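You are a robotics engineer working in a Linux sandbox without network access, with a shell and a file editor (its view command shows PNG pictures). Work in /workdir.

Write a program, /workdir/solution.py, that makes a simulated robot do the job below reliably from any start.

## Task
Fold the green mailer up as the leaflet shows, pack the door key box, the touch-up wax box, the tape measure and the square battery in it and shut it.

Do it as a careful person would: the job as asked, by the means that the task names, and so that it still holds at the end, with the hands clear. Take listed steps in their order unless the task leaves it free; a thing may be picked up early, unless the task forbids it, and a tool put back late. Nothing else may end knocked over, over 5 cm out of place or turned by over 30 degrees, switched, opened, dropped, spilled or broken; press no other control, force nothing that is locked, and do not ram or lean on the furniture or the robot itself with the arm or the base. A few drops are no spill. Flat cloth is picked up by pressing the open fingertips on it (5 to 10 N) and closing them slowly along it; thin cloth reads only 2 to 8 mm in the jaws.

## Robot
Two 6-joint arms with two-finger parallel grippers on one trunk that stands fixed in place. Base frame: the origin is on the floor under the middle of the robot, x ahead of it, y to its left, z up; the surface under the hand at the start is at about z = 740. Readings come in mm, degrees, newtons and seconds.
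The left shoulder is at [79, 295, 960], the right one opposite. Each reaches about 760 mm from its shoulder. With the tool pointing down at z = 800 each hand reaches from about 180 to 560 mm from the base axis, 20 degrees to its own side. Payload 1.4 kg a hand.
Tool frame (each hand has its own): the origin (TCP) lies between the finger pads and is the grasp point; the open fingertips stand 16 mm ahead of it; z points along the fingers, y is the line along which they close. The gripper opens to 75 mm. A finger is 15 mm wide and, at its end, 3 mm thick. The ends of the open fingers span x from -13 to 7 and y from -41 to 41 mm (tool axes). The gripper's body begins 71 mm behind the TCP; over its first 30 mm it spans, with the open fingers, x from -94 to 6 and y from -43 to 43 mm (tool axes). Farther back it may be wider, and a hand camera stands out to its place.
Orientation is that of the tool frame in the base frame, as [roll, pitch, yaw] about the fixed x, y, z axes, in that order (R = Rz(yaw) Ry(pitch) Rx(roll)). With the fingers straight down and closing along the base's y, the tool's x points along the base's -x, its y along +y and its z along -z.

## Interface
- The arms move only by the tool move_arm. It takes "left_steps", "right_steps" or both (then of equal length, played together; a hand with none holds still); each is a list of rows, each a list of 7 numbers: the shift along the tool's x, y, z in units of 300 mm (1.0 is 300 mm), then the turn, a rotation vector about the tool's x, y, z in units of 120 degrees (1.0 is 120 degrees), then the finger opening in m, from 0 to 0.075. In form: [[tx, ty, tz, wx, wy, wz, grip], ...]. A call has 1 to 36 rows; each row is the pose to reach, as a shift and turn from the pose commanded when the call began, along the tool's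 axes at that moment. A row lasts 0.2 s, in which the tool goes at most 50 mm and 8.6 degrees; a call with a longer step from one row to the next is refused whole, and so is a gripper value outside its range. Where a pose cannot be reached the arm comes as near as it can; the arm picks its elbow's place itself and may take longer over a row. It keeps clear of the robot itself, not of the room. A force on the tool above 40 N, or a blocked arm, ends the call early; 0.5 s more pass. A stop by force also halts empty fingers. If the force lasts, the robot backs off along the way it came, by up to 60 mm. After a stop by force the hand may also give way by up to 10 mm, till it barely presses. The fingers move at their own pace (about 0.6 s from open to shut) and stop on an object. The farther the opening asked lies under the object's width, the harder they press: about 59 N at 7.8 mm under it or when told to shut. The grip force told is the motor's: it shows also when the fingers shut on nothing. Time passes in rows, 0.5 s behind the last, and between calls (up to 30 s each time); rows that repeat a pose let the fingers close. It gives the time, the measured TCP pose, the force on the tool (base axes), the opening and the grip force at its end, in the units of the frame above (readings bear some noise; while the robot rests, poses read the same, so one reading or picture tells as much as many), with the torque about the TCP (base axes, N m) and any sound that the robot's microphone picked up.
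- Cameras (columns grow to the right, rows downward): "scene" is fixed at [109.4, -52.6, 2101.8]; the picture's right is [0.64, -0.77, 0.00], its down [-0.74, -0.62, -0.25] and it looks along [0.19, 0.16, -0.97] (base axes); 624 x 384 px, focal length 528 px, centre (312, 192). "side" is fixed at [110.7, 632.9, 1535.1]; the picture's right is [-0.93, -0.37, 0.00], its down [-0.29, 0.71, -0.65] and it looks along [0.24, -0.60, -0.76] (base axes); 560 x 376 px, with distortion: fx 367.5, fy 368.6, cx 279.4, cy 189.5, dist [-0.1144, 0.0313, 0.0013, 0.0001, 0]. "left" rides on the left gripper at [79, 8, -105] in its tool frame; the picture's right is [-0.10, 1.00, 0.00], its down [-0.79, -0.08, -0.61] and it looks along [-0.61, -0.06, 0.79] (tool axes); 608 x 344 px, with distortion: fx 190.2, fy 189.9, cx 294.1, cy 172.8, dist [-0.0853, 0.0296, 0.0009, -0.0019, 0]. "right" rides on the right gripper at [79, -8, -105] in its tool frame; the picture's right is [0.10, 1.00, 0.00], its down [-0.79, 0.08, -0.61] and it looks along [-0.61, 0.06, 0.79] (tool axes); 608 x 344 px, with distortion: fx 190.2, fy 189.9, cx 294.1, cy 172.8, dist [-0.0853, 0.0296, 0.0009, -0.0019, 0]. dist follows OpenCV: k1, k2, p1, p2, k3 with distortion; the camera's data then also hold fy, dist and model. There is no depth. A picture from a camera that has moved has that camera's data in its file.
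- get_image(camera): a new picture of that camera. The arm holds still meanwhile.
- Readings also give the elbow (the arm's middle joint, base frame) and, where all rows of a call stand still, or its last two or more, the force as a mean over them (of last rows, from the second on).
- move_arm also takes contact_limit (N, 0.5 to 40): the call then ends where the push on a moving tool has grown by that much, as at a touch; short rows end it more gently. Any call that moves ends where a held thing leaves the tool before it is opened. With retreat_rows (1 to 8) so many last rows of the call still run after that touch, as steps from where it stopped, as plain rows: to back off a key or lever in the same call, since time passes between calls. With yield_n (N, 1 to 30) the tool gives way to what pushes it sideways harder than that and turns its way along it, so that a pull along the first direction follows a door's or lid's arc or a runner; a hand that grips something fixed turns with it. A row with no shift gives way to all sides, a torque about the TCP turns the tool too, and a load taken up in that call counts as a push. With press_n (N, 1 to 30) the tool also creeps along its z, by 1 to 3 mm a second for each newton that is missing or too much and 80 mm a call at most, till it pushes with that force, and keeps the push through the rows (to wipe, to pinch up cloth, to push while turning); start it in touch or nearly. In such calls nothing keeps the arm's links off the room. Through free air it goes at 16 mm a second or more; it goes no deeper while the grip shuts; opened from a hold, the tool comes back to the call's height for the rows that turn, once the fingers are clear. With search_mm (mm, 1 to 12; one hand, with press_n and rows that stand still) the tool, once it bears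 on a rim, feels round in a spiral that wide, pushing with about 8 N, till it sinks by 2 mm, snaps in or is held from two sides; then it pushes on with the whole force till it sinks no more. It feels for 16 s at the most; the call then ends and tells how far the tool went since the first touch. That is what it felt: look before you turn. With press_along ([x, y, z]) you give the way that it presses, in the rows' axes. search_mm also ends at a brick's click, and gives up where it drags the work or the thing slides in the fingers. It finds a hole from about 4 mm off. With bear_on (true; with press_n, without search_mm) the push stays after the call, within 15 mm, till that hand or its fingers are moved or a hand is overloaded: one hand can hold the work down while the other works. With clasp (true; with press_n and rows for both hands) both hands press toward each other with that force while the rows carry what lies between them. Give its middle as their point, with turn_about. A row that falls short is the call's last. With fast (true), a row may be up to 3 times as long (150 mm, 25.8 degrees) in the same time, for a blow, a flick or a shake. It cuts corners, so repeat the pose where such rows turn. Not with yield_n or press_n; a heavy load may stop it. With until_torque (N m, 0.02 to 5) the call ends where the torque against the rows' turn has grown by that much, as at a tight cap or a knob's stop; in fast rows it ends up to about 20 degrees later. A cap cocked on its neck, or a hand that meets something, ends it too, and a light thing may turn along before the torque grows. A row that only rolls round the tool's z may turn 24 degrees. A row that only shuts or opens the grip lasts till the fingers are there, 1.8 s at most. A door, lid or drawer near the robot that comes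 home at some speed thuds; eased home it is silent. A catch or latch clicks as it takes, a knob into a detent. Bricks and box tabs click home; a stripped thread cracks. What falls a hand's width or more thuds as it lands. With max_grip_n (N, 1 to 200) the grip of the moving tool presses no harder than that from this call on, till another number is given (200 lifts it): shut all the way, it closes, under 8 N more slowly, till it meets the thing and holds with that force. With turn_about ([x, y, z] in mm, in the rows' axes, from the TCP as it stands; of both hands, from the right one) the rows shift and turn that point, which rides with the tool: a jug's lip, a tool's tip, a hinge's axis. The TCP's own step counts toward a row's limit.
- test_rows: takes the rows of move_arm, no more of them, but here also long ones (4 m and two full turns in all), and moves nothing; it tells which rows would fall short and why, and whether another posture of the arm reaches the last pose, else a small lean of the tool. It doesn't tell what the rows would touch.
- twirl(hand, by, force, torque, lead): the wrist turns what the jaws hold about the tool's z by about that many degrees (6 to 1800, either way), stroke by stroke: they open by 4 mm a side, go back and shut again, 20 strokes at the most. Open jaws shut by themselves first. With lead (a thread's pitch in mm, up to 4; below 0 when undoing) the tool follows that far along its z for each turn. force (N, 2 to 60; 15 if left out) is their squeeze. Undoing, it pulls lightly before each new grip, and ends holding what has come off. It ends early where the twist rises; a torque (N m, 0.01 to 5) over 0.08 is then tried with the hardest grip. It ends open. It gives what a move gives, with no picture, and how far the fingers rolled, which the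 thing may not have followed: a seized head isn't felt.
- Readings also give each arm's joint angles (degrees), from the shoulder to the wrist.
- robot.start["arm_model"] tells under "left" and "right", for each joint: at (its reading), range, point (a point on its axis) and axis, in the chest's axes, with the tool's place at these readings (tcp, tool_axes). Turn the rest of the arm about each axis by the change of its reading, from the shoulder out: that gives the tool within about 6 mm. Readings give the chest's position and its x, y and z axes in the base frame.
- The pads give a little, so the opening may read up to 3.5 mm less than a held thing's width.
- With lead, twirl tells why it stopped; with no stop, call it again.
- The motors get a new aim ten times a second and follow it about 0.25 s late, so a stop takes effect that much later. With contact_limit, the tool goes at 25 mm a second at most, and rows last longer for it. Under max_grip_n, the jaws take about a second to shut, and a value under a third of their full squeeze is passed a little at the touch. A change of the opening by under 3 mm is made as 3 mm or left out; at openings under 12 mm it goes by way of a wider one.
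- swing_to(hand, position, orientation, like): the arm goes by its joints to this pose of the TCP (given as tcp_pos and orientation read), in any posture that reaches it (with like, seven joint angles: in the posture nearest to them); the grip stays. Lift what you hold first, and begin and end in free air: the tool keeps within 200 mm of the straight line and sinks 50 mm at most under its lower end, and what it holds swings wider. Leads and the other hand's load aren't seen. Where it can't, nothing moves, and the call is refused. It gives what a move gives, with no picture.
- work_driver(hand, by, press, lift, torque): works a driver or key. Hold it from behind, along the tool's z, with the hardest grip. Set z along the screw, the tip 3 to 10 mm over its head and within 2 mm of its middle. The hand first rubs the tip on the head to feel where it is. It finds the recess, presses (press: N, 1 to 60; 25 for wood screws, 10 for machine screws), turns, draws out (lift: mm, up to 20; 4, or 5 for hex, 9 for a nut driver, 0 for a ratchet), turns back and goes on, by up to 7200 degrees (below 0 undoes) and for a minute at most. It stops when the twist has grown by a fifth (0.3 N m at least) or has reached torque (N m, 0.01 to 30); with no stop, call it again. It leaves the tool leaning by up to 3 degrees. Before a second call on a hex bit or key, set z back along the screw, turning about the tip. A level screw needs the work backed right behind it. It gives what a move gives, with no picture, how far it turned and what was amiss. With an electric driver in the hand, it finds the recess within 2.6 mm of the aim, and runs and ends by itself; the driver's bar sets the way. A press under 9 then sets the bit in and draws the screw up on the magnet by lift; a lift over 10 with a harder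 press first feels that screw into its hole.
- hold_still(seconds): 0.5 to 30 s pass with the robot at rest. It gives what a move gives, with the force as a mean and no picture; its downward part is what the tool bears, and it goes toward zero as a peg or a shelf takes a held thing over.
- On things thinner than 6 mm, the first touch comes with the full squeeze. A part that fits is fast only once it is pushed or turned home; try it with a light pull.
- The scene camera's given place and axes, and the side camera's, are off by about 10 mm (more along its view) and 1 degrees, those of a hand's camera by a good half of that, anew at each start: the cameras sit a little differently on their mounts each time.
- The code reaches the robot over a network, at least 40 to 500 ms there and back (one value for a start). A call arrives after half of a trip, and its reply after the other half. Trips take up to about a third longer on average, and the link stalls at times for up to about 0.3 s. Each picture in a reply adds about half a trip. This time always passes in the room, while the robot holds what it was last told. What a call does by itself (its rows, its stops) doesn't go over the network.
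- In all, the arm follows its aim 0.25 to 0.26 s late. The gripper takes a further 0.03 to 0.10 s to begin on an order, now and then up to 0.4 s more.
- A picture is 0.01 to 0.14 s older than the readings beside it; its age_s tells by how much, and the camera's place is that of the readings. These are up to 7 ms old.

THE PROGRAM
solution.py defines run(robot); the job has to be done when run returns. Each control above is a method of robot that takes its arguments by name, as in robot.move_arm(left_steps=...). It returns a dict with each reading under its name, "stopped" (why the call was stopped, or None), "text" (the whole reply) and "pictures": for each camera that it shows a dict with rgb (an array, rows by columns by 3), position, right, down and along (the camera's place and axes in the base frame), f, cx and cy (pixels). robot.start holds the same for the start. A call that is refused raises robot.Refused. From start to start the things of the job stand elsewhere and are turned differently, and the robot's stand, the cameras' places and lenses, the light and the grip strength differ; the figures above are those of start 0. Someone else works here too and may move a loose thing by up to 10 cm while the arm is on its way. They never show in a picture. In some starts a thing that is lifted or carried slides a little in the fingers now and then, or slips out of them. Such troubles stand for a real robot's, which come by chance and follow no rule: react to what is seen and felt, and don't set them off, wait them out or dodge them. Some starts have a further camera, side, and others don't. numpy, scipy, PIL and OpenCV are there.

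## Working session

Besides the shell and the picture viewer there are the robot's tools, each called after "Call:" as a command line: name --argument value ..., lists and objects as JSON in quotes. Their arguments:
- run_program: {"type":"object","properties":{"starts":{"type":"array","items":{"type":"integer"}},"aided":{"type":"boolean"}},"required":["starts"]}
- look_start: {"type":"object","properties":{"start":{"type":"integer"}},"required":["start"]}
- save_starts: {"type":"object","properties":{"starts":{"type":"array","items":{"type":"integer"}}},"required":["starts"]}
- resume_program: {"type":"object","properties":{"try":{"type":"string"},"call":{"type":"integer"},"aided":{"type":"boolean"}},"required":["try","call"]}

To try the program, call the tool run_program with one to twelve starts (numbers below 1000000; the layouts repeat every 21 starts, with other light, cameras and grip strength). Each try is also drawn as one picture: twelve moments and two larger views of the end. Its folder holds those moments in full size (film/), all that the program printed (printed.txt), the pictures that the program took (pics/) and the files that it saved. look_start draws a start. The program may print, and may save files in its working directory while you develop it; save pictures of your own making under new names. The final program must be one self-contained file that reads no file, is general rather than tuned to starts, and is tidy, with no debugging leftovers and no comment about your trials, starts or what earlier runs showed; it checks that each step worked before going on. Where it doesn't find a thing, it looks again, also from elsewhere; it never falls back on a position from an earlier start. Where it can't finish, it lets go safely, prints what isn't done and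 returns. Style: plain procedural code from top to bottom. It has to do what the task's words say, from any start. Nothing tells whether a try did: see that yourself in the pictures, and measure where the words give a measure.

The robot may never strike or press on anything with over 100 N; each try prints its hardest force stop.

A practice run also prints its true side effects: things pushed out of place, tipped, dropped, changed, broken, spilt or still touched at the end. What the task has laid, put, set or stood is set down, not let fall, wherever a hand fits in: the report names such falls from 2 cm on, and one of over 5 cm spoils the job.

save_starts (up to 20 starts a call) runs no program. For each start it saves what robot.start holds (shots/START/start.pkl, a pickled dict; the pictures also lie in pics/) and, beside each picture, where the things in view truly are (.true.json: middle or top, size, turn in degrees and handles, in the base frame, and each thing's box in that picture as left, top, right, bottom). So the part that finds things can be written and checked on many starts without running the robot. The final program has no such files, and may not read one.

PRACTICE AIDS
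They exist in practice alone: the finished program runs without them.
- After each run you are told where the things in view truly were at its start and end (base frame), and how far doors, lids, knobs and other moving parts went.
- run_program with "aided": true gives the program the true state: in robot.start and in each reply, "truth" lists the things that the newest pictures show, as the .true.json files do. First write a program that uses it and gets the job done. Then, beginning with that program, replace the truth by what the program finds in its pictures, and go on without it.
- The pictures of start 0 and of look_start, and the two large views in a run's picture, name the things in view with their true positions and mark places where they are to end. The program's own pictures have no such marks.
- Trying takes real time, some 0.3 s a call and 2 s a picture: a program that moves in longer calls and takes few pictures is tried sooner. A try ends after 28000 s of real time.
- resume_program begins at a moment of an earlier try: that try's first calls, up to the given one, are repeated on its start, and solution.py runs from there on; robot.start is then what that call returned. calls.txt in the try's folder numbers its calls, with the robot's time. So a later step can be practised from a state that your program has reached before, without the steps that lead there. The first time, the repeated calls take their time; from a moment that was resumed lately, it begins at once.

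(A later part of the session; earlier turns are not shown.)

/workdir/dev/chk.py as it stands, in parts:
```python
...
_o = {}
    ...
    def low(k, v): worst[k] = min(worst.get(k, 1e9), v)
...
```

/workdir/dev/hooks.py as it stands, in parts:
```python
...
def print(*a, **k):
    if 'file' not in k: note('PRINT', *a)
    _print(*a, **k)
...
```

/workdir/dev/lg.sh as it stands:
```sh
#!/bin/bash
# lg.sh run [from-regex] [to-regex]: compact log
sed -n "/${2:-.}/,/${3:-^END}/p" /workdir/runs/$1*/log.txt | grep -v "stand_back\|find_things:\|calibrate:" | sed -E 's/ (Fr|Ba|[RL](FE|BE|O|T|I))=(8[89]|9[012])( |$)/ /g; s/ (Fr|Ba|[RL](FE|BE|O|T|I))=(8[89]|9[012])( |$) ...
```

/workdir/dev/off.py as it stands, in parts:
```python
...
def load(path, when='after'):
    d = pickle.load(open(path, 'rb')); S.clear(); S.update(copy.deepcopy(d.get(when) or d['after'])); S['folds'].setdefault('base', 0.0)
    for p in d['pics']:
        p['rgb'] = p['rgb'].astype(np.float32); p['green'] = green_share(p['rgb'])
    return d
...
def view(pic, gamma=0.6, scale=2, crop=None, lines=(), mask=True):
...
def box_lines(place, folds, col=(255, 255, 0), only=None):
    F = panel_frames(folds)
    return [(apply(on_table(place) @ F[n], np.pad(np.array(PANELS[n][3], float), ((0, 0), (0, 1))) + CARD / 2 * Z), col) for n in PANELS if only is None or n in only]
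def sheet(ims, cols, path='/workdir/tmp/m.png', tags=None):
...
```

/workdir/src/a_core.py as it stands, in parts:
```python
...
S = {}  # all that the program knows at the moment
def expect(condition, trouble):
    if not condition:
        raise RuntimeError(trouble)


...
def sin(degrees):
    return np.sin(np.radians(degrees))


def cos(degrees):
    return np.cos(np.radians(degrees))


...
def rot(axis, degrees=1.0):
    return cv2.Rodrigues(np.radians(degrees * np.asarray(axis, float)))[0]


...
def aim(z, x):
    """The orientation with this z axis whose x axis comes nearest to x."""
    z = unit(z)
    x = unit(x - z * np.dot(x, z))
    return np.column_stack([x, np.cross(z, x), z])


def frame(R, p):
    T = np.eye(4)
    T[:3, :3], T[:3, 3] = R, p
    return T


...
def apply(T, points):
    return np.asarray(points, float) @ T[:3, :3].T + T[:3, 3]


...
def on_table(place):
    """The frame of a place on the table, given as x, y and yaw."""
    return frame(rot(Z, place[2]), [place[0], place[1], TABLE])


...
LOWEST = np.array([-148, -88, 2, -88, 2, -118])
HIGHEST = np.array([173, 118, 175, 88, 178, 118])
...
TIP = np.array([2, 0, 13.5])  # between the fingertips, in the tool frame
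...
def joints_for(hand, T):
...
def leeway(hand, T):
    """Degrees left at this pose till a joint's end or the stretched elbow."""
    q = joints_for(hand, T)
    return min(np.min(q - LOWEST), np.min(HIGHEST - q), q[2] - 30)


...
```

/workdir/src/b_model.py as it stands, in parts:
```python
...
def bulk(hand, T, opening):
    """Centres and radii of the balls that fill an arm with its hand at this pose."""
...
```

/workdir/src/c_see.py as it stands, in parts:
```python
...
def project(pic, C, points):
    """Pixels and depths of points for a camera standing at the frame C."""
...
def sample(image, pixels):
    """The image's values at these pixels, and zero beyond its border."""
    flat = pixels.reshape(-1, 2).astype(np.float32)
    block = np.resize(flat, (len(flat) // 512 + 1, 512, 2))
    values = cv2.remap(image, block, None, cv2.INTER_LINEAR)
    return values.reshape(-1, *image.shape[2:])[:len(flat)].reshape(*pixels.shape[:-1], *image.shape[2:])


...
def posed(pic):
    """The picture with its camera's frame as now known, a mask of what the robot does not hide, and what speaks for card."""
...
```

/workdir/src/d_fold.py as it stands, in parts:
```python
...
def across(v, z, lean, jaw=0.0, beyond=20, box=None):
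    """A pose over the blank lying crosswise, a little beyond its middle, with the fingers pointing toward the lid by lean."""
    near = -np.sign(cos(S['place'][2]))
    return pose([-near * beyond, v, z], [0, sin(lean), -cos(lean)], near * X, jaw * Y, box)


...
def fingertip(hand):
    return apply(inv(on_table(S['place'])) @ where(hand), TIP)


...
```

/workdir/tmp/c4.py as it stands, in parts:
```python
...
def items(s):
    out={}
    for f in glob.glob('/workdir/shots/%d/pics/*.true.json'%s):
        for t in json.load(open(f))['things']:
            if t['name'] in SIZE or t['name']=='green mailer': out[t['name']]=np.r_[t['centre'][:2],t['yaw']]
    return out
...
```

```bash
cd /workdir && W=190 dev/lg.sh 049_start3 "ATTEMPT raising"; for s in 8 7 15 1 4 12; do echo == $s; W=130 dev/lg.sh 049_start$s "ATTEMPT raising" "ATTEMPT turning the mailer" | grep "bend_over\|SURVEY\|PRINT"; done
```

```text
ATTEMPT raising the front and back walls call 163 t338
164 t345 overfold_long_walls:3 l(-20,-122,131) w0 F(0,-1,3) r(-15,58,173) w0 F(9,2,-1) box(385,30,180) Fr=54 Ba=24
166 t348 overfold_long_walls:5 l(-20,-122,131) w0 F(-1,0,1) r(-17,26,20) w0 F(-1,1,2) box(385,30,180) Fr=54 Ba=24
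167 t352 overfold_long_walls:6 l(-20,-123,131) w0 F(0,0,1) r(-19,27,1) w0 F(1,1,17) box(385,30,180) Fr=54 Ba=24
168 t354 overfold_long_walls:7 l(-17,-90,37) w0 F(6,-2,1) r(-19,27,1) w0 F(1,2,17) box(385,30,180) Fr=54 Ba=24
169 t359 bend_over:3 l(-16,-31,25) w0 F(-1,-4,7) r(-19,27,1) w0 F(1,2,17) box(385,30,180) Fr=135 Ba=24
170 t363 overfold_long_walls:10 l(-15,-25,22) w0 F(-2,-1,3) r(-19,25,18) w0 F(1,1,-3) box(383,-3,-179)^3/2 Fr=76 Ba=23
171 t368 overfold_long_walls:12 l(-15,-31,22) w0 F(0,1,0) r(-21,278,95) w0 F(0,0,-2) box(383,-4,-179)^3/3 Fr=75 Ba=23 STOP stopped in row 21 (right hand): the arm was blocked (forearm on som
PRINT Trouble with raising the front and back walls: stopped in row 21 (right hand): the arm was blocked (forearm on something outside); the commanded pose is now the measured one.
172 t369 let_go:12 l(-15,-31,22) w0 F(0,0,0) box(383,-4,-179)^3/2 Fr=75 Ba=23
173 t373 let_go:13 l(-16,-91,121) w0 F(0,1,-4) box(383,-4,-179) Fr=75 Ba=23
174 t374 let_go:12 r(-21,278,96) w0 F(0,0,-2) box(383,-4,-179) Fr=75 Ba=23
175 t378 let_go:13 r(-44,292,143) w0 F(-4,0,0) box(383,-4,-179) Fr=75 STOP stopped in row 12 (right hand): the arm was blocked (forearm on something outside); the co
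PRINT Not done: stopped in row 12 (right hand): the arm was blocked (forearm on something outside); the commanded pose is now the measured one. The mailer is not packed and shut.
176 t379 let_go:12 l(-13,-91,121) w0 F(-1,-1,1) box(383,-4,-179) Fr=75
177 t383 let_go:13 l(-14,-151,221) w0 F(0,1,-3) box(383,-4,-179) Fr=75 Ba=23
178 t384 let_go:12 r(-44,292,142) w0 F(-6,1,0) box(383,-4,-179) Fr=75 Ba=23
179 t388 let_go:13 r(-126,316,150) w0 F(-6,1,1) box(383,-4,-179) Fr=75 Ba=23 STOP stopped in row 12 (right hand): the arm was blocked; the commanded pose is now the measure
PRINT The hands are not clear: stopped in row 12 (right hand): the arm was blocked; the commanded pose is now the measured one.
END t388 calls 179
== 8
153 t302 bend_over:3 l(-14,-31,26) w0 F(1,-4,7) r(-16,27,1) w0 F(1,1,19) box(380,40,-180) Fr=136 Ba=26
157 t320 bend_over:3 l(-15,-31,26) w0 F(1,-2,5) r(-19,14,38) w0 F(6,6,9) box(380,35,178) Fr=135 Ba=138 LBE=-4
SURVEY 165 (379,4,178) err [ 0.6 -0.8 -0.1] Fr=83/80 Ba=80/78 cpu 2.9
== 7
190 t391 bend_over:3 l(-16,-31,25) w0 F(1,-4,7) r(-20,25,1) w0 F(2,3,18) box(379,35,180) Fr=135 Ba=25
194 t409 bend_over:3 l(-14,-31,19) w0 F(-1,-1,2) r(-11,24,13) w0 F(7,3,3) box(377,4,178)^9/8 Fr=76 Ba=24
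PRINT Trouble with raising the front and back walls: the fingers slid off the wall.
SURVEY 202 (377,5,178) err [ 0.6  4.7 -0.8] Tip=23/24 Fr=81/76 Ba=23/24 cpu 2.8
208 t443 bend_over:3 l(-17,-26,30) w0 F(0,-3,8) r(-19,24,1) w0 F(-2,-1,18) box(377,5,178) Fr=136 Ba=24 RFE=-3 LFE=-3
212 t461 bend_over:3 l(-17,-25,29) w0 F(0,-4,6) r(-19,18,36) w0 F(5,5,9) box(377,4,178) Fr=137 Ba=137 RFE=-4 LFE=-4 LBE=-3
SURVEY 220 (375,-26,176) err [-1.6  1.8  0.1] Fr=85/82 Ba=76/78 Li=6/0 cpu 2.9
== 15
219 t379 bend_over:3 l(-17,-34,22) w0 F(0,-4,6) r(-19,27,1) w0 F(2,3,19) box(382,39,-179) Fr=135 Ba=27
223 t396 bend_over:3 l(-14,-39,9) w0 F(0,-3,2) r(-18,29,23) w0 F(6,8,6) box(382,33,-179)^43/52 Fr=112 Ba=57
SURVEY 231 (387,6,-178) err [-3.  14.7 -0.2] Tip=42/41 Fr=77/74 Ba=41/41 cpu 2.8
237 t453 bend_over:3 l(-15,-27,28) w0 F(-1,-4,9) r(-19,27,1) w0 F(2,3,18) box(389,5,-178) Fr=136 Ba=39 RFE=-3 LFE=-3
241 t470 bend_over:3 l(-16,-26,28) w0 F(1,-2,6) r(-15,31,25) w0 F(6,7,7) box(389,3,-178) Fr=137 Ba=136 LFE=-3
SURVEY 249 (389,-26,180) err [-1.5  1.  -0.9] Fr=86/82 Ba=78/77 cpu 2.9
== 1
166 t308 bend_over:3 l(18,29,0) w0 F(-1,0,17) r(17,-34,22) w0 F(0,-5,7) box(379,-41,1) Fr=135 Ba=26
170 t325 bend_over:3 l(11,26,13) w0 F(-7,5,2) r(13,-33,18) w0 F(-1,-1,2) box(379,-12,4)^10/10 Fr=75 Ba=25
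PRINT Trouble with raising the front and back walls: the fingers slid off the wall.
SURVEY 178 (378,-11,4) err [-0.9 -5.3  0.4] Tip=25/26 Fr=78/75 Ba=24/26 cpu 2.0
184 t356 bend_over:3 l(19,28,0) w0 F(-1,3,19) r(16,-28,29) w0 F(0,-5,8) box(379,-12,4) Fr=137 Ba=26 RFE=-4 LFE=-4
188 t373 bend_over:3 l(19,13,39) w0 F(-6,5,8) r(17,-26,29) w0 F(0,-2,7) box(379,-10,4) Fr=138 Ba=138 Li=-3 RFE=-4 LFE=-4 RBE=-4
SURVEY 196 (375,19,8) err [-2.1 -1.6  0.6] Fr=84/82 Ba=78/79 Li=5/0 cpu 2.7
166 t284 bend_over:3 l(21,27,3) w0 F(2,1,18) r(16,-50,8) w0 F(0,-8,5) box(381,-37,0) Ba=24
PRINT Trouble with raising the front and back walls: the fingers slid off the wall.
SURVEY 174 (378,-16,1) err [-1.1 -4.9 -0.3] Tip=23/24 Fr=61/57 Ba=23/24 cpu 2.6
180 t314 bend_over:3 l(20,27,3) w0 F(-1,1,19) r(15,-34,20) w0 F(-1,-4,7) box(380,-17,1) Fr=134 Ba=24
184 t331 bend_over:3 l(16,35,18) w0 F(-4,6,4) r(17,-46,6) w0 F(1,-3,1) box(384,-14,1)^36/41 Fr=103 Ba=64 RBE=3
SURVEY 192 (394,13,-2) err [-1.3 -9.1 -0.2] Tip=33/34 Fr=77/73 Ba=34/34 cpu 2.8
198 t387 bend_over:3 l(20,26,3) w0 F(-3,3,19) r(12,-29,26) w0 F(0,-3,6) box(395,12,-2) Fr=136 Ba=32
202 t404 bend_over:3 l(17,22,35) w0 F(-7,6,9) r(14,-27,26) w0 F(0,-3,6) box(397,18,-1) Fr=132 Ba=139 RBE=-5
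SURVEY 210 (396,39,6) err [-0.5 -7.2 -0.7] Fr=86/78 Ba=77/79 Li=5/-0 cpu 2.9
219 t379 bend_over:3 l(-17,-34,22) w0 F(0,-4,6) r(-19,27,1) w0 F(2,3,19) box(382,39,-179) Fr=135 Ba=27
223 t396 bend_over:3 l(-14,-39,9) w0 F(0,-3,2) r(-18,29,23) w0 F(6,8,6) box(382,33,-179)^43/52 Fr=112 Ba=57
SURVEY 231 (387,6,-178) err [-3.  14.7 -0.2] Tip=42/41 Fr=77/74 Ba=41/41 cpu 2.8
237 t453 bend_over:3 l(-15,-27,28) w0 F(-1,-4,9) r(-19,27,1) w0 F(2,3,18) box(389,5,-178) Fr=136 Ba=39 RFE=-3 LFE=-3
241 t470 bend_over:3 l(-16,-26,28) w0 F(1,-2,6) r(-15,31,25) w0 F(6,7,7) box(389,3,-178) Fr=137 Ba=136 LFE=-3
SURVEY 249 (389,-26,180) err [-1.5  1.  -0.9] Fr=86/82 Ba=78/77 cpu 2.9
== 4
181 t326 bend_over:3 l(19,27,1) w0 F(-1,1,19) r(17,-52,8) w0 F(-1,-10,8) box(377,-36,0) Ba=27
PRINT Trouble with raising the front and back walls: the fingers slid off the wall.
SURVEY 189 (374,-15,-2) err [-0.6  0.1 -0.3] Fr=55/58 Ba=27/26 cpu 2.1
195 t358 bend_over:3 l(18,27,1) w0 F(2,1,17) r(15,-31,24) w0 F(-1,-5,8) box(375,-15,-1) Fr=135 Ba=26
199 t375 bend_over:3 l(18,29,37) w0 F(-6,8,10) r(14,-35,16) w0 F(0,-2,3) box(373,11,-2) Fr=84 Ba=142 RBE=-10
SURVEY 207 (374,19,0) err [ 0.1 -0.4 -0.6] Fr=77/75 Ba=80/82 Li=5/0 RBE=0/-11 LBE=0/-11 cpu 2.6
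== 12
166 t284 bend_over:3 l(21,27,3) w0 F(2,1,18) r(16,-50,8) w0 F(0,-8,5) box(381,-37,0) Ba=24
PRINT Trouble with raising the front and back walls: the fingers slid off the wall.
SURVEY 174 (378,-16,1) err [-1.1 -4.9 -0.3] Tip=23/24 Fr=61/57 Ba=23/24 cpu 2.6
180 t314 bend_over:3 l(20,27,3) w0 F(-1,1,19) r(15,-34,20) w0 F(-1,-4,7) box(380,-17,1) Fr=134 Ba=24
184 t331 bend_over:3 l(16,35,18) w0 F(-4,6,4) r(17,-46,6) w0 F(1,-3,1) box(384,-14,1)^36/41 Fr=103 Ba=64 RBE=3
SURVEY 192 (394,13,-2) err [-1.3 -9.1 -0.2] Tip=33/34 Fr=77/73 Ba=34/34 cpu 2.8
198 t387 bend_over:3 l(20,26,3) w0 F(-3,3,19) r(12,-29,26) w0 F(0,-3,6) box(395,12,-2) Fr=136 Ba=32
202 t404 bend_over:3 l(17,22,35) w0 F(-7,6,9) r(14,-27,26) w0 F(0,-3,6) box(397,18,-1) Fr=132 Ba=139 RBE=-5
SURVEY 210 (396,39,6) err [-0.5 -7.2 -0.7] Fr=86/78 Ba=77/79 Li=5/-0 cpu 2.9
```

View /workdir/runs/049_start3/film.png

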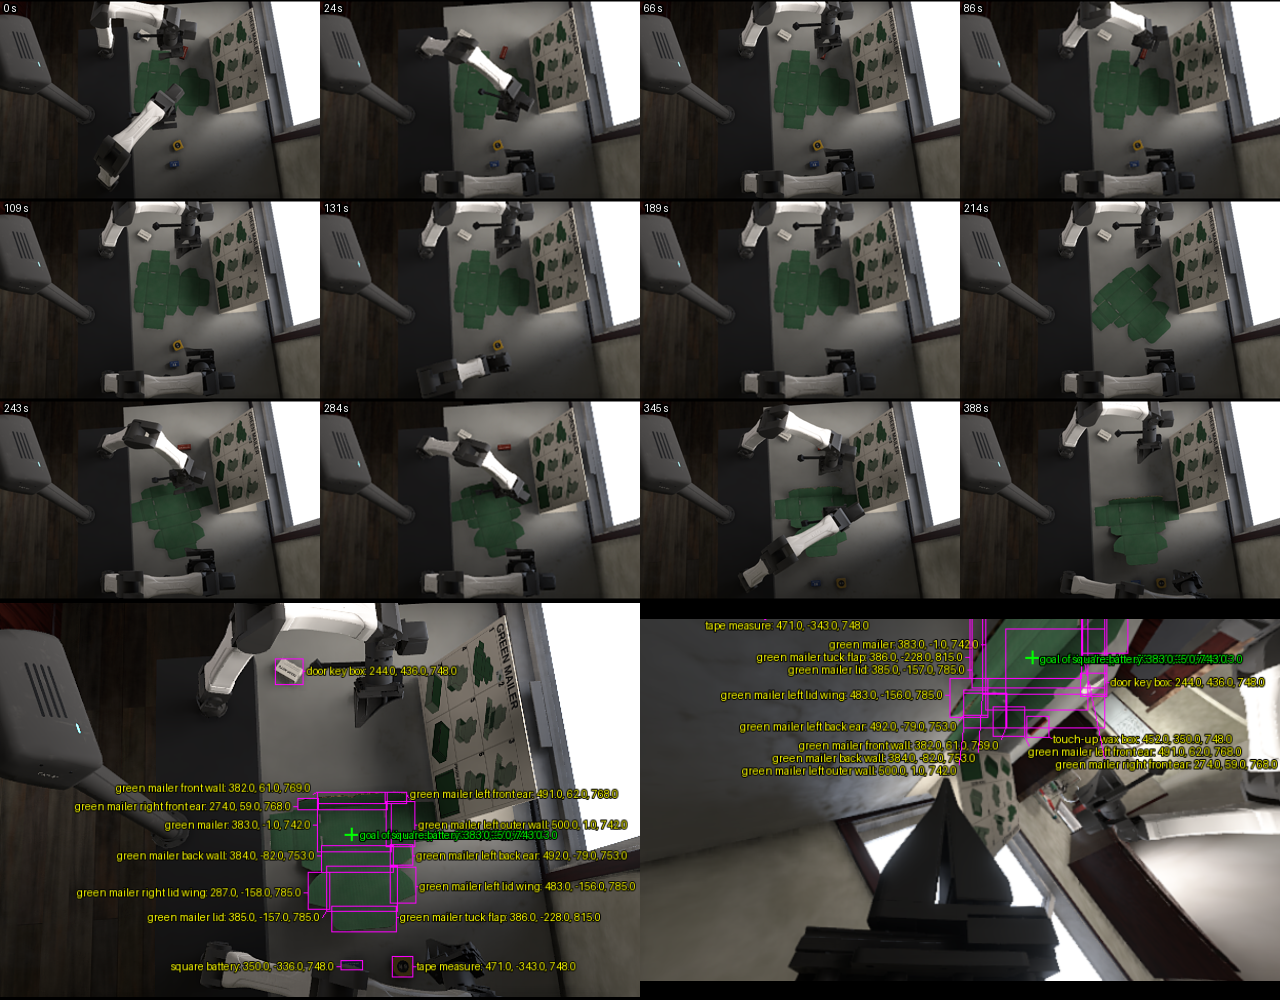

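```bash
cd /workdir && ls shots/3 shots/3/pics; cat > tmp/w.py <<'EOF'
exec(open('/workdir/dev/off.py').read())
ims=[];tags=[]
for s in [3,24,0,21,1,2,4,5,6,7,8,9]:
    st=pickle.load(open(f'shots/{s}/start.pkl','rb')); p=dict(st['pictures']['scene']); p['rgb']=np.asarray(p['rgb'],np.float32); p['camera']=frame(aim(p['along'],p['right']),p['position'])
    lines=[(np.array([(150,y,z),(700,y,z)]),c) for y in(-550,550) for z,c in((740,(255,0,0)),(960,(255,255,0)))]
    ims.append(view(p,0.6,0.75,None,lines)); tags.append(s)
sheet(ims,3,tags=tags)
EOF
python3 tmp/w.py
```

```text
shots/3:
pics
start.pkl

shots/3/pics:
000_left.json
000_left.png
000_left.true.json
000_right.json
000_right.png
000_right.true.json
000_scene.json
000_scene.png
000_scene.true.json
000_side.json
000_side.png
000_side.true.json
```

View /workdir/tmp/m.png

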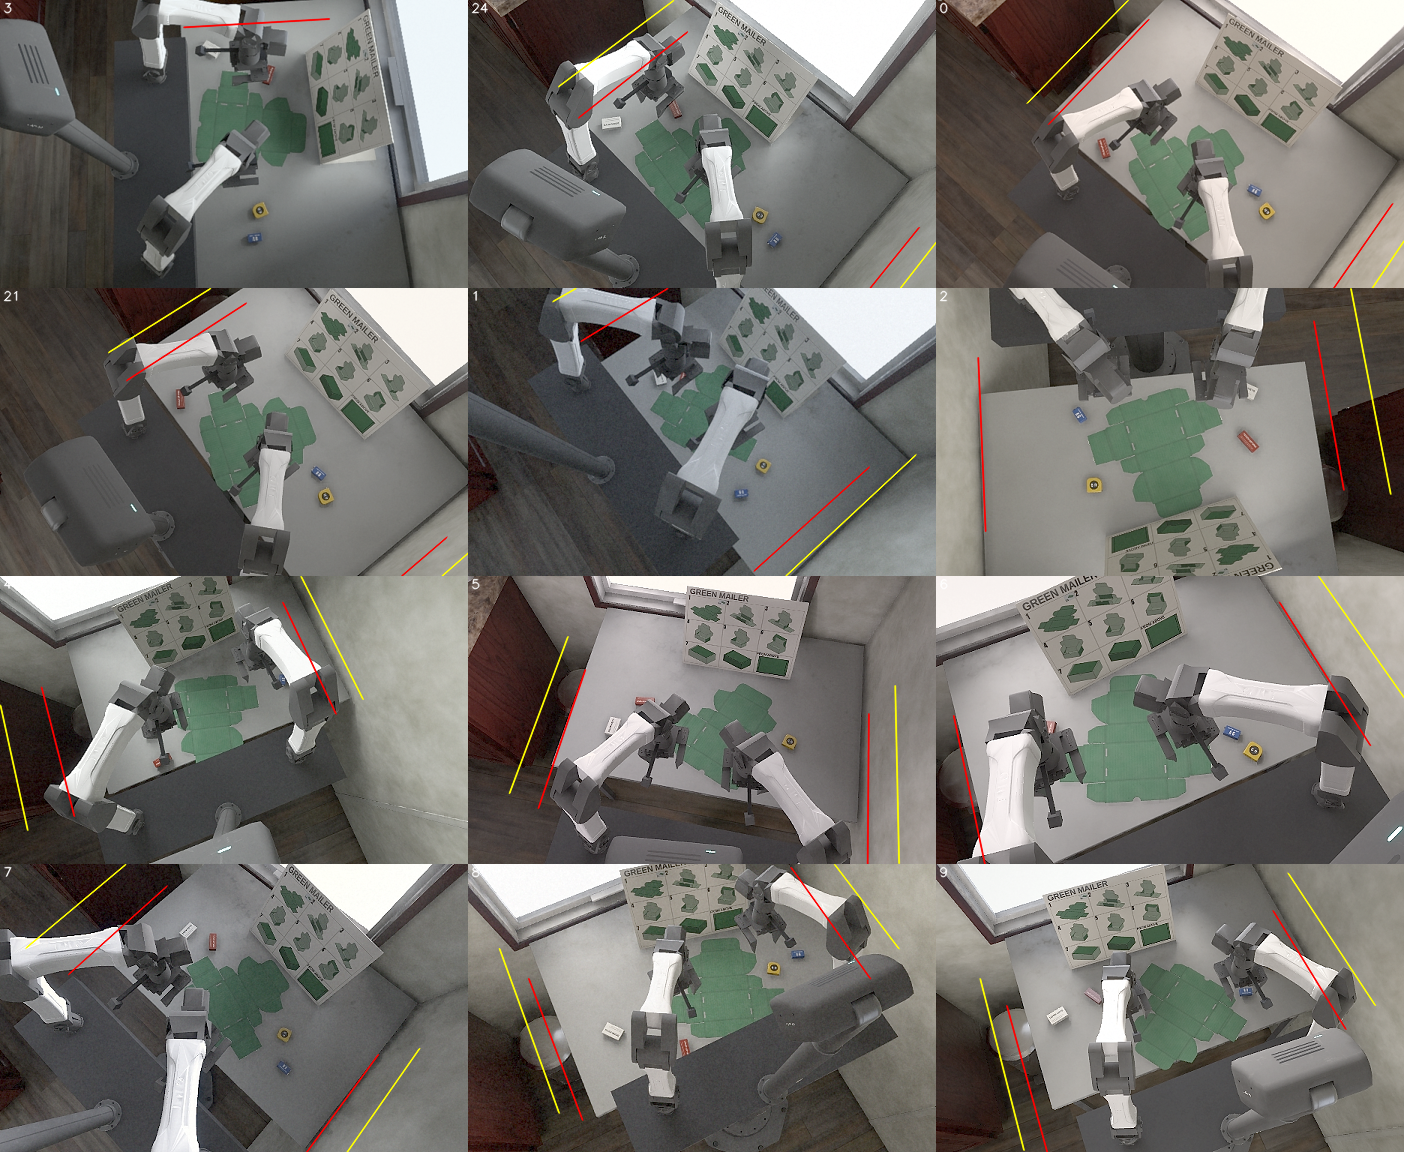

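```bash
cd /workdir && cat > tmp/w.py <<'EOF'
exec(open('/workdir/dev/off.py').read())
ims=[];tags=[]
for s in range(21):
    best=None
    for t in (s,s+21):
        try: st=pickle.load(open(f'shots/{t}/start.pkl','rb'))
        except: continue
        p=dict(st['pictures']['scene']); p['rgb']=np.asarray(p['rgb'],np.float32); C=frame(aim(p['along'],p['right']),p['position'])
        xs,ys=np.meshgrid(np.arange(800,50,-2.5),np.arange(-350,-750,-2.0),indexing='ij')
        im=sample(p['rgb'],project(p,C,np.stack([xs,ys,740+0*xs],-1))[0]); im=(255*(im/255)**0.6).astype(np.uint8)
        sc=(im.sum(-1)>0).mean()
        if best is None or sc>best[0]+0.05: best=sc,im.copy(),t
    im=best[1]
    for y in (-450,-500,-550,-600): 
        for r in range(0,300,20): cv2.circle(im,(int((-350-y)/2),r),1,(255,0,0) if y!=-500 else (255,255,0),-1)
    ims.append(im); tags.append(best[2])
sheet(ims,7,tags=tags)
EOF
python3 tmp/w.py
```

```text
(no output)
```

View /workdir/tmp/m.png

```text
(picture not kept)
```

```bash
cd /workdir && cat dev/chk.py tmp/c1.py tmp/c4.py tmp/c5.py
```

```text
# offline checker: fake robot that follows the goal poses
import sys, inspect
for f in SRC.split(): exec(open('/workdir/src/%s.py' % f).read())
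from scipy.spatial import cKDTree
np.set_printoptions(precision=0, suppress=True, linewidth=200)
_o = {}
for f in 'base cam model vis dbg act clear view'.split(): exec(open('/workdir/dev/%s.py' % f).read(), _o)
short = _o['short']
LEAF = [((646, 148), (546, -260)), ((578, 420), (578, -260))]; SKIP = ()
def leaf_gap(P):
    g = 1e9
    for a, b in LEAF:
        a, b = np.array(a, float), np.array(b, float); t = unit(np.r_[b - a, 0]); n = np.cross(Z, t); up = cos(28) * Z + sin(28) * n; m = np.cross(up, t)
        q = P - np.r_[a, 740]; s, h, d = q @ t, q @ up, q @ (cos(28) * n - sin(28) * Z)
        e = np.hypot(np.maximum(0, np.maximum(-s, s - np.linalg.norm(b - a))), np.maximum(0, h - 300))
        g = min(g, np.where(e > 0, np.hypot(e, d), -d).min())
    return g
NEAR = 12; ROWS = []; QUIET = False; ITEMS_AT = []
def audit(tag, transit, seq):
    worst = {}
    def low(k, v): worst[k] = min(worst.get(k, 1e9), v)
    F = panel_frames(S['folds']); box = on_table(S['place'])
    for st, moving in seq:
        parts = {h: _o['hand_parts'](h, *st[h]) for h in HANDS}
        allp = {h: np.vstack(list(parts[h].values())) for h in HANDS}
        low('pair', cKDTree(allp['left'][::3]).query(allp['right'][::3])[0].min())
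        for h in moving:
            T, w = st[h]; q = joints_for(h, T); H = h[0].upper()
            m = np.r_[np.minimum(q - LOWEST, HIGHEST - q), q[2] - 30]; low(H + ' J%d' % m.argmin(), m.min())
            low(H + ' slab', _o['body_gap'](_o['spheres'](h, T, w)[0])); [low('%s %s~leaf' % (H, k), leaf_gap(P)) for k, P in parts[h].items()]
            for k, P in parts[h].items():
                if k[0] != 'f': low('%s %s~table' % (H, k), P[:, 2].min() - TABLE)
                out = P[(np.abs(P[:, 1]) > 310) & (P[:, 0] > 290)]
                if len(out): low('%s %s~item' % (H, k), out[:, 2].min() - TABLE - 17)
                if transit:
                    for n in PANELS: low('%s %s~%s' % (H, k, short(n)), _o['panel_gap'](P[::2], box @ F[n], PANELS[n][3]))
    lim = lambda k: 8 if ' J' in k else 20 if k == 'pair' else 15 if 'slab' in k or 'leaf' in k else 6 if 'table' in k or 'item' in k else NEAR
    bad = ['%s %.0f' % kv for kv in worst.items() if kv[1] < lim(kv[0]) and not any(k in kv[0] for k in SKIP)]
    if bad and not QUIET: print('  ', tag, '(%d rows):' % len(seq), ', '.join(bad))
def drive(paths, grips=None, step=25.0, turn=5.0, rest=0, **options):
    rows = in_rows(S['goal'], paths, grips or {}, step, turn); n = len(list(rows.values())[0])
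    S['time'] = S.get('time', 0) + 0.2 * (n + rest) + 1.0
    st = [f for f in inspect.stack()[1:5] if f.function not in ('move', 'travel', 'drive')][0]
    seq = [({h: rows[h][i] if h in rows else (S['goal'][h], S['grip'][h]) for h in HANDS}, list(rows)) for i in sorted(set(range(0, n, 2)) | {n - 1})]
    if not QUIET: audit('%s:%d' % (st.function, st.lineno), step >= 40 or st.function in ALWAYS, seq)
    for h in rows: S['goal'][h], S['grip'][h] = rows[h][-1]
ALWAYS = ()
def width(hand): return 70 if inspect.stack()[1].function == 'lift_front_edge' else 3
def where(hand): return S['goal'][hand]
def expect_in_place(): pass
def survey(*a): pass
class Fake:
    def hold_still(s, **k): pass
S.update(robot=Fake(), goal={h: lookout(h) for h in HANDS}, grip=dict.fromkeys(HANDS, 75), astray=set(), clicks=0, folds=dict.fromkeys(FOLDS, 0.0), holder=None, carrying=None)
def show(tag=''):
    _o['SHOTS'].append((tag, panel_frames(S['folds']), on_table(S['place']), {h: _o['hand_parts'](h, S['goal'][h], S['grip'][h]) for h in HANDS}))
render = _o['render']

def one(tag, h, T, w=0, panels=True):
    print(tag, joints_for(h, T)); audit('     ', panels, [({h: (T, w), other(h): (S['goal'][other(h)], S['grip'][other(h)])}, [h])])
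def glance(*a): S['folds']['tuck']=max(S['folds']['tuck'],80)
SRC='a_core b_model d_fold'
exec(open('/workdir/dev/chk.py').read())
def st(f,*a):
    print(f.__name__,*a); f(*a)
def back(): stand_back(*[h for h in HANDS if h!=S['holder']])
S['place']=np.array([360,40,180.])
st(lift_front_edge,'left'); S['folds']['front']=16; st(crease_long_walls,'left',np.array([379,40,180.])); back(); st(overfold_long_walls,'left'); back(); st(turn_mailer,'right'); back()
st(take_front,'right',83); st(fold_ear,'left','back'); st(fold_ear,'left','front'); back(); release_front(); back()
st(take_front,'left',83); st(fold_ear,'right','back'); st(fold_ear,'right','front'); back(); S['folds']['back']=68
travel('right',from_side('right',200,-5,110,50))
for f in right_back_wall,get_under_flap,crease_wall_top,right_back_wall,roll_side_wall,seat_side_wall,press_side_wall: st(f,'right')
back(); release_front(); back(); st(take_front,'right',90); travel('left',from_side('left',200,-5,110,50))
for f in get_under_flap,crease_wall_top,roll_side_wall,seat_side_wall,press_side_wall: st(f,'left')
back(); st(crease_tuck,'left'); back(); st(fold_wing,'left'); back(); release_front(); back(); st(take_front,'left',90); st(fold_wing,'right'); back(); release_front(); back(); st(shut_lid,'right'); back()
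print(S['time'])
SRC='a_core b_model c_see c_things d_fold e_pack f_run'
exec(open('/workdir/dev/chk.py').read())
import json,glob,time; SKIP=('leaf','item')
def items(s):
    out={}
    for f in glob.glob('/workdir/shots/%d/pics/*.true.json'%s):
        for t in json.load(open(f))['things']:
            if t['name'] in SIZE or t['name']=='green mailer': out[t['name']]=np.r_[t['centre'][:2],t['yaw']]
    return out
def photo(c): return None
def posed(p): return p
def spot_thing(pic,name,near=None): return 2,S['things'][name].copy()
CUR=[0]
def width(h): return CUR[0]
_pd=put_down
def put_down(hand,name,T,gap):
    _pd(hand,name,T,gap); B=T@inv(LAST[3]); S['things'][name]=np.r_[B[:2,3],np.degrees(np.arctan2(B[1,0],B[0,0]))]
_ag=any_grasp
def any_grasp(n,p):
    global LAST
    LAST=_ag(n,p); CUR[0]=span_of(n,LAST[2])-1; R=rot(Z,-LAST[2])@LAST[3][:3,:3]
    print('  ',n,p,'room %.0f'%LAST[0],LAST[1],'turn',LAST[2],'lean %.0f tilt %.0f'%(np.degrees(np.arcsin(R[0,2])),np.degrees(np.arctan2(R[2,1],R[1,1]))),end=''); return LAST
if __name__=='__main__':
  for s in map(int,sys.argv[1:]):
    T=items(s); S['place']=T.pop('green mailer'); S['things']=T; print(s); t0=time.time()
    for name in sorted(SIZE, key=lambda name: -abs(S['things'][name][1])):
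        if not is_aside(name):
            try: put_aside(name); stand_back(*HANDS); print(' ->',S['things'][name],is_aside(name))
            except RuntimeError as e: print('FAIL',e)
exec(open('/workdir/tmp/c4.py').read().split("if __name__")[0])
SKIP=()
S['place']=WORK.copy(); S['things']={}
for h in HANDS:
    for T in study_poses(h)+search_poses(h): one('study '+h,h,T,75,False)
S['folds'].update(front=88,back=89,**{h+' '+k:90 for h in HANDS for k in('outer','top','inner','front ear','back ear')})
S['things']={'door key box':np.array([440,348,0.]),'touch-up wax box':np.array([350,348,0.]),'tape measure':np.array([440,-348,0.]),'square battery':np.array([350,-348,90.])}
ALWAYS=('pack','put_down','carry'); NEAR=4; SKIP=('item',)
put_down=_pd
for n in PACKING:
    print(n, packing_grasp(n,S['things'][n])[:3]); CUR[0]=span_of(n,PACKING[n][2])-1; pack(n); stand_back(*HANDS); S['things'][n]=np.r_[apply(on_table(S['place']),[*PACKING[n][:2],0])[:2],0]
```

```bash
cd /workdir && grep -n "" runs/049_start3/calls.txt | sed -n '168,182p' | cut -c1-260; ls runs/049_start3 | head -8; python3 - <<'EOF'
import re
s=open('/workdir/dev/chk.py').read()
s=s.replace("            for k, P in parts[h].items():\n                if k[0] != 'f'","            if h == 'right':\n                c, r = bulk(h, T, w); low('R wall', (c[:, 1] - r).min() + 450)\n            for k, P in parts[h].items():\n                if k[0] != 'f'")
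s=s.replace("lim = lambda k: 8 if","lim = lambda k: 15 if 'wall' in k else 8 if")
s+="\ndef fingertip(hand): return np.array([0, 0, 30.])\ndef expect(c, t): pass\n"
open('/workdir/dev/chk.py','w').write(s)
EOF
cat > tmp/x.py <<'EOF'
SRC='a_core b_model d_fold'
exec(open('/workdir/dev/chk.py').read())
S['place']=np.array([383,-3,-179.5])
for lean in (-48,-51):
    T=across(278,95,lean); c,r=bulk('right',T,0); y=c[:,1]-r; k=y.argmin(); print(joints_for('right',T),y[k],k,c[k], y[8:16].min())
EOF
python3 tmp/x.py; python3 tmp/c1.py | grep -B1 "wall -\?[0-9]" | grep -v "^--" | cut -c1-170
```

```text
168:168 354.1 s move_arm
169:169 359.4 s move_arm
170:170 362.6 s move_arm
171:171 367.6 s move_arm
172:172 369.3 s move_arm
173:173 372.8 s move_arm
174:174 374.4 s move_arm
175:175 377.7 s move_arm
176:176 379.3 s move_arm
177:177 382.8 s move_arm
178:178 384.4 s move_arm
179:179 387.6 s move_arm
cal_0033.pkl
calls.txt
check_0101.pkl
check_0112.pkl
check_0123.pkl
check_0136.pkl
check_0148.pkl
check_0165.pkl
[-16.2  45.7  86.2  65.9  44.6 -24.1] -469.83660692563376 19 [ 527.7 -435.8  927.2] -456.31001951958393
[-17.   47.6  84.7  68.1  42.2 -26.6] -476.6076855497722 19 [ 526.1 -442.6  916.4] -463.69157332859106
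overfold_long_walls left
   overfold_long_walls:141 (13 rows): R wall -12
fold_wing right
   fold_wing:237 (9 rows): R wall -1
```

```bash
cd /workdir; cat > tmp/x.py <<'EOF'
SRC='a_core b_model d_fold'
exec(open('/workdir/dev/chk.py').read())
for y in (40,55):
  S['place']=np.array([379,y,180.])
  for beyond in (20,45):
    for skew in (0,15,25,35):
        out=[]
        for a in (30,90,118,130,140):
            T=across(-54-34*cos(a),1.5+34*sin(a),90-a,beyond=beyond); p=apply(T,TIP); R=T[:3,:3]@rot(Y,-skew); T=frame(R,p-R@TIP)
            q=joints_for('left',T); m=np.r_[np.minimum(q - LOWEST, HIGHEST - q), q[2] - 30]
            out.append('%d:J%d %.0f slab %.0f'%(a,m.argmin(),m.min(),_o['body_gap'](_o['spheres']('left',T,3)[0])))
        print(y,beyond,skew,R[:,2]*100,out)
S['place']=np.array([379,40,180.])
for a,l in ((55,5),(55,15),(55,25),(85,5),(140,-50)):
    T=across(-54-34*cos(a),1.5+34*sin(a),l); print('right',a,l,joints_for('right',T),leeway('right',T))
EOF
python3 tmp/x.py
```

```text
40 20 0 [  0.   76.6 -64.3] ['30:J4 28 slab 132', '90:J3 38 slab 138', '118:J3 5 slab 134', '130:J3 -18 slab 132', '140:J3 -25 slab 132']
40 20 15 [ 25.9  74.  -62.1] ['30:J4 33 slab 101', '90:J3 59 slab 102', '118:J3 28 slab 101', '130:J3 9 slab 101', '140:J3 -18 slab 101']
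40 20 25 [ 42.3  69.4 -58.3] ['30:J2 36 slab 85', '90:J2 60 slab 85', '118:J3 42 slab 85', '130:J3 25 slab 85', '140:J3 6 slab 85']
40 20 35 [ 57.4  62.8 -52.7] ['30:J3 16 slab 72', '90:J2 50 slab 72', '118:J4 45 slab 72', '130:J4 37 slab 72', '140:J3 25 slab 72']
40 45 0 [  0.   76.6 -64.3] ['30:J4 28 slab 157', '90:J3 34 slab 162', '118:J6 -12 slab 158', '130:J3 -18 slab 157', '140:J3 -25 slab 157']
40 45 15 [ 25.9  74.  -62.1] ['30:J4 32 slab 126', '90:J3 57 slab 127', '118:J3 25 slab 126', '130:J3 4 slab 126', '140:J3 -16 slab 126']
40 45 25 [ 42.3  69.4 -58.3] ['30:J4 39 slab 110', '90:J2 66 slab 110', '118:J3 41 slab 110', '130:J3 23 slab 110', '140:J3 3 slab 110']
40 45 35 [ 57.4  62.8 -52.7] ['30:J3 22 slab 97', '90:J2 55 slab 97', '118:J4 45 slab 97', '130:J4 37 slab 97', '140:J3 26 slab 97']
55 20 0 [  0.   76.6 -64.3] ['30:J4 28 slab 132', '90:J3 40 slab 138', '118:J3 9 slab 134', '130:J3 -18 slab 132', '140:J3 -25 slab 132']
55 20 15 [ 25.9  74.  -62.1] ['30:J4 31 slab 101', '90:J3 61 slab 102', '118:J3 31 slab 101', '130:J3 14 slab 101', '140:J3 -8 slab 101']
55 20 25 [ 42.3  69.4 -58.3] ['30:J2 37 slab 85', '90:J2 58 slab 85', '118:J3 45 slab 85', '130:J3 29 slab 85', '140:J3 12 slab 85']
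55 20 35 [ 57.4  62.8 -52.7] ['30:J3 18 slab 72', '90:J2 47 slab 72', '118:J4 45 slab 72', '130:J4 37 slab 72', '140:J3 30 slab 72']
55 45 0 [  0.   76.6 -64.3] ['30:J4 28 slab 157', '90:J3 35 slab 162', '118:J3 1 slab 158', '130:J3 -17 slab 157', '140:J3 -24 slab 157']
55 45 15 [ 25.9  74.  -62.1] ['30:J4 31 slab 126', '90:J3 58 slab 127', '118:J3 28 slab 126', '130:J3 10 slab 126', '140:J6 -16 slab 126']
55 45 25 [ 42.3  69.4 -58.3] ['30:J4 37 slab 110', '90:J2 64 slab 110', '118:J3 44 slab 110', '130:J3 28 slab 110', '140:J3 10 slab 110']
55 45 35 [ 57.4  62.8 -52.7] ['30:J3 24 slab 97', '90:J2 53 slab 97', '118:J4 46 slab 97', '130:J4 37 slab 97', '140:J4 30 slab 97']
right 55 5 [48.1 83.7 13.8 86.3 93.3 48.2] -16.240000000000002
right 55 15 [50.1 84.7 13.8 93.2 99.6 51. ] -16.240000000000002
right 55 25 [ 51.8  86.2  13.8 100.2 105.1  54.5] -16.240000000000002
right 85 5 [47.  82.9 13.8 87.  93.4 47.1] -16.240000000000002
right 140 -50 [30.9 52.9 95.5  0.1 48.9 42.9] 46.89318770836592
```

```bash
cd /workdir && cat > tmp/v9.py <<'EOF'
exec(open('/workdir/dev/off.py').read())
ims=[];tags=[]
for f in sys.argv[1:]:
    d=load(glob.glob('runs/'+f+'*')[0]); tr=d['truth']
    for p in d['pics'][:3]:
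        p=posed(p); L=box_lines(S['place'],S['folds'])
        c=apply(on_table(S['place']),[0,0,60])
        ims.append(view(p,0.6,3 if p['name']=='scene' else 1.5,(c,460,400),L)); tags.append(f[-16:]+' '+p['name'])
sheet(ims,3,tags=tags)
EOF
ls runs/049_start7/glance* runs/049_start1/glance* runs/049_start8/glance* 2>&1; grep -h "GLANCE\|Trouble" runs/049_start{7,1,8,15,4,12}/log.txt; python3 tmp/v9.py 049_start0/survey_0204 049_start7/$(basename $(ls runs/049_start7/glance* | head -1)) 049_start1/$(basename $(ls runs/049_start1/glance* | head -1))
```

```text
runs/049_start1/glance_0502.pkl
runs/049_start1/glance_0509.pkl
runs/049_start1/glance_0520.pkl
runs/049_start1/glance_0527.pkl
runs/049_start7/glance_0524.pkl
runs/049_start7/glance_0531.pkl
runs/049_start7/glance_0542.pkl
runs/049_start7/glance_0549.pkl
runs/049_start7/glance_0560.pkl
runs/049_start7/glance_0567.pkl
runs/049_start8/glance_0501.pkl
runs/049_start8/glance_0508.pkl
PRINT Trouble with raising the front and back walls: the fingers slid off the wall.
GLANCE 524 (404,1,-90) err [ 4.3  2.1 -0.1] Li=-1/-1 Tu=54/54
GLANCE 531 (404,1,-90) err [ 4.3  2.1 -0.1] Li=-1/6 Tu=54/101
PRINT Trouble with shutting the lid: the mailer is not to be made out.
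GLANCE 542 (400,-1,-90) err [ 0.4  0.4 -0.1] Li=3/2 Tu=59/59
GLANCE 549 (400,-1,-90) err [ 0.4  0.4 -0.1] Li=3/7 Tu=59/109
PRINT Trouble with shutting the lid: the mailer is not to be made out.
GLANCE 560 (399,0,-91) err [-0.2  0.6 -0.4] Li=2/2 Tu=63/63
GLANCE 567 (399,0,-91) err [-0.2  0.6 -0.4] Li=2/6 Tu=63/106
PRINT Trouble with shutting the lid: the mailer is not to be made out.
PRINT Trouble with raising the front and back walls: the fingers slid off the wall.
GLANCE 502 (394,1,-89) err [-0.3  0.4  2.3] Li=-1/-1 Tu=48/51
GLANCE 509 (394,1,-89) err [-0.3  0.4  2.3] Li=-1/4 Tu=48/104
PRINT Trouble with shutting the lid: the mailer is not to be made out.
GLANCE 520 (395,0,-90) err [ 0.6 -0.1  1.7] Li=3/2 Tu=57/59
GLANCE 527 (395,2,-88) err [1.2 2.  2.8] Li=6/6 Tu=108/110
PRINT Trouble with folding the tuck flap: the mailer is not to be made out.
GLANCE 501 (397,1,-90) err [ 0.8 -0.2 -0.2] Li=-2/-1 Tu=52/51
GLANCE 508 (396,0,-90) err [ 0.5 -1.2 -0.4] Li=5/5 Tu=96/97
GLANCE 569 (395,2,-89) err [ 0.2  1.9 -0.2] Li=-2/-1 Tu=52/52
GLANCE 576 (394,2,-90) err [-1.1  1.5 -0.5] Li=7/7 Tu=95/97
PRINT Trouble with raising the front and back walls: the fingers slid off the wall.
GLANCE 548 (396,1,-88) err [ 0.1 -0.4  0.5] Li=-2/-1 Tu=53/53
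GLANCE 555 (397,1,-88) err [ 0.9 -0.3  0.7] Li=4/5 Tu=101/100
PRINT Trouble with raising the front and back walls: the fingers slid off the wall.
GLANCE 528 (412,5,-90) err [ 8.6 -0.2  0.8] Li=4/-1 Tu=43/52
GLANCE 535 (410,3,-89) err [ 5.5 -2.1  1.4] Li=-1/-2 Tu=114/114
```

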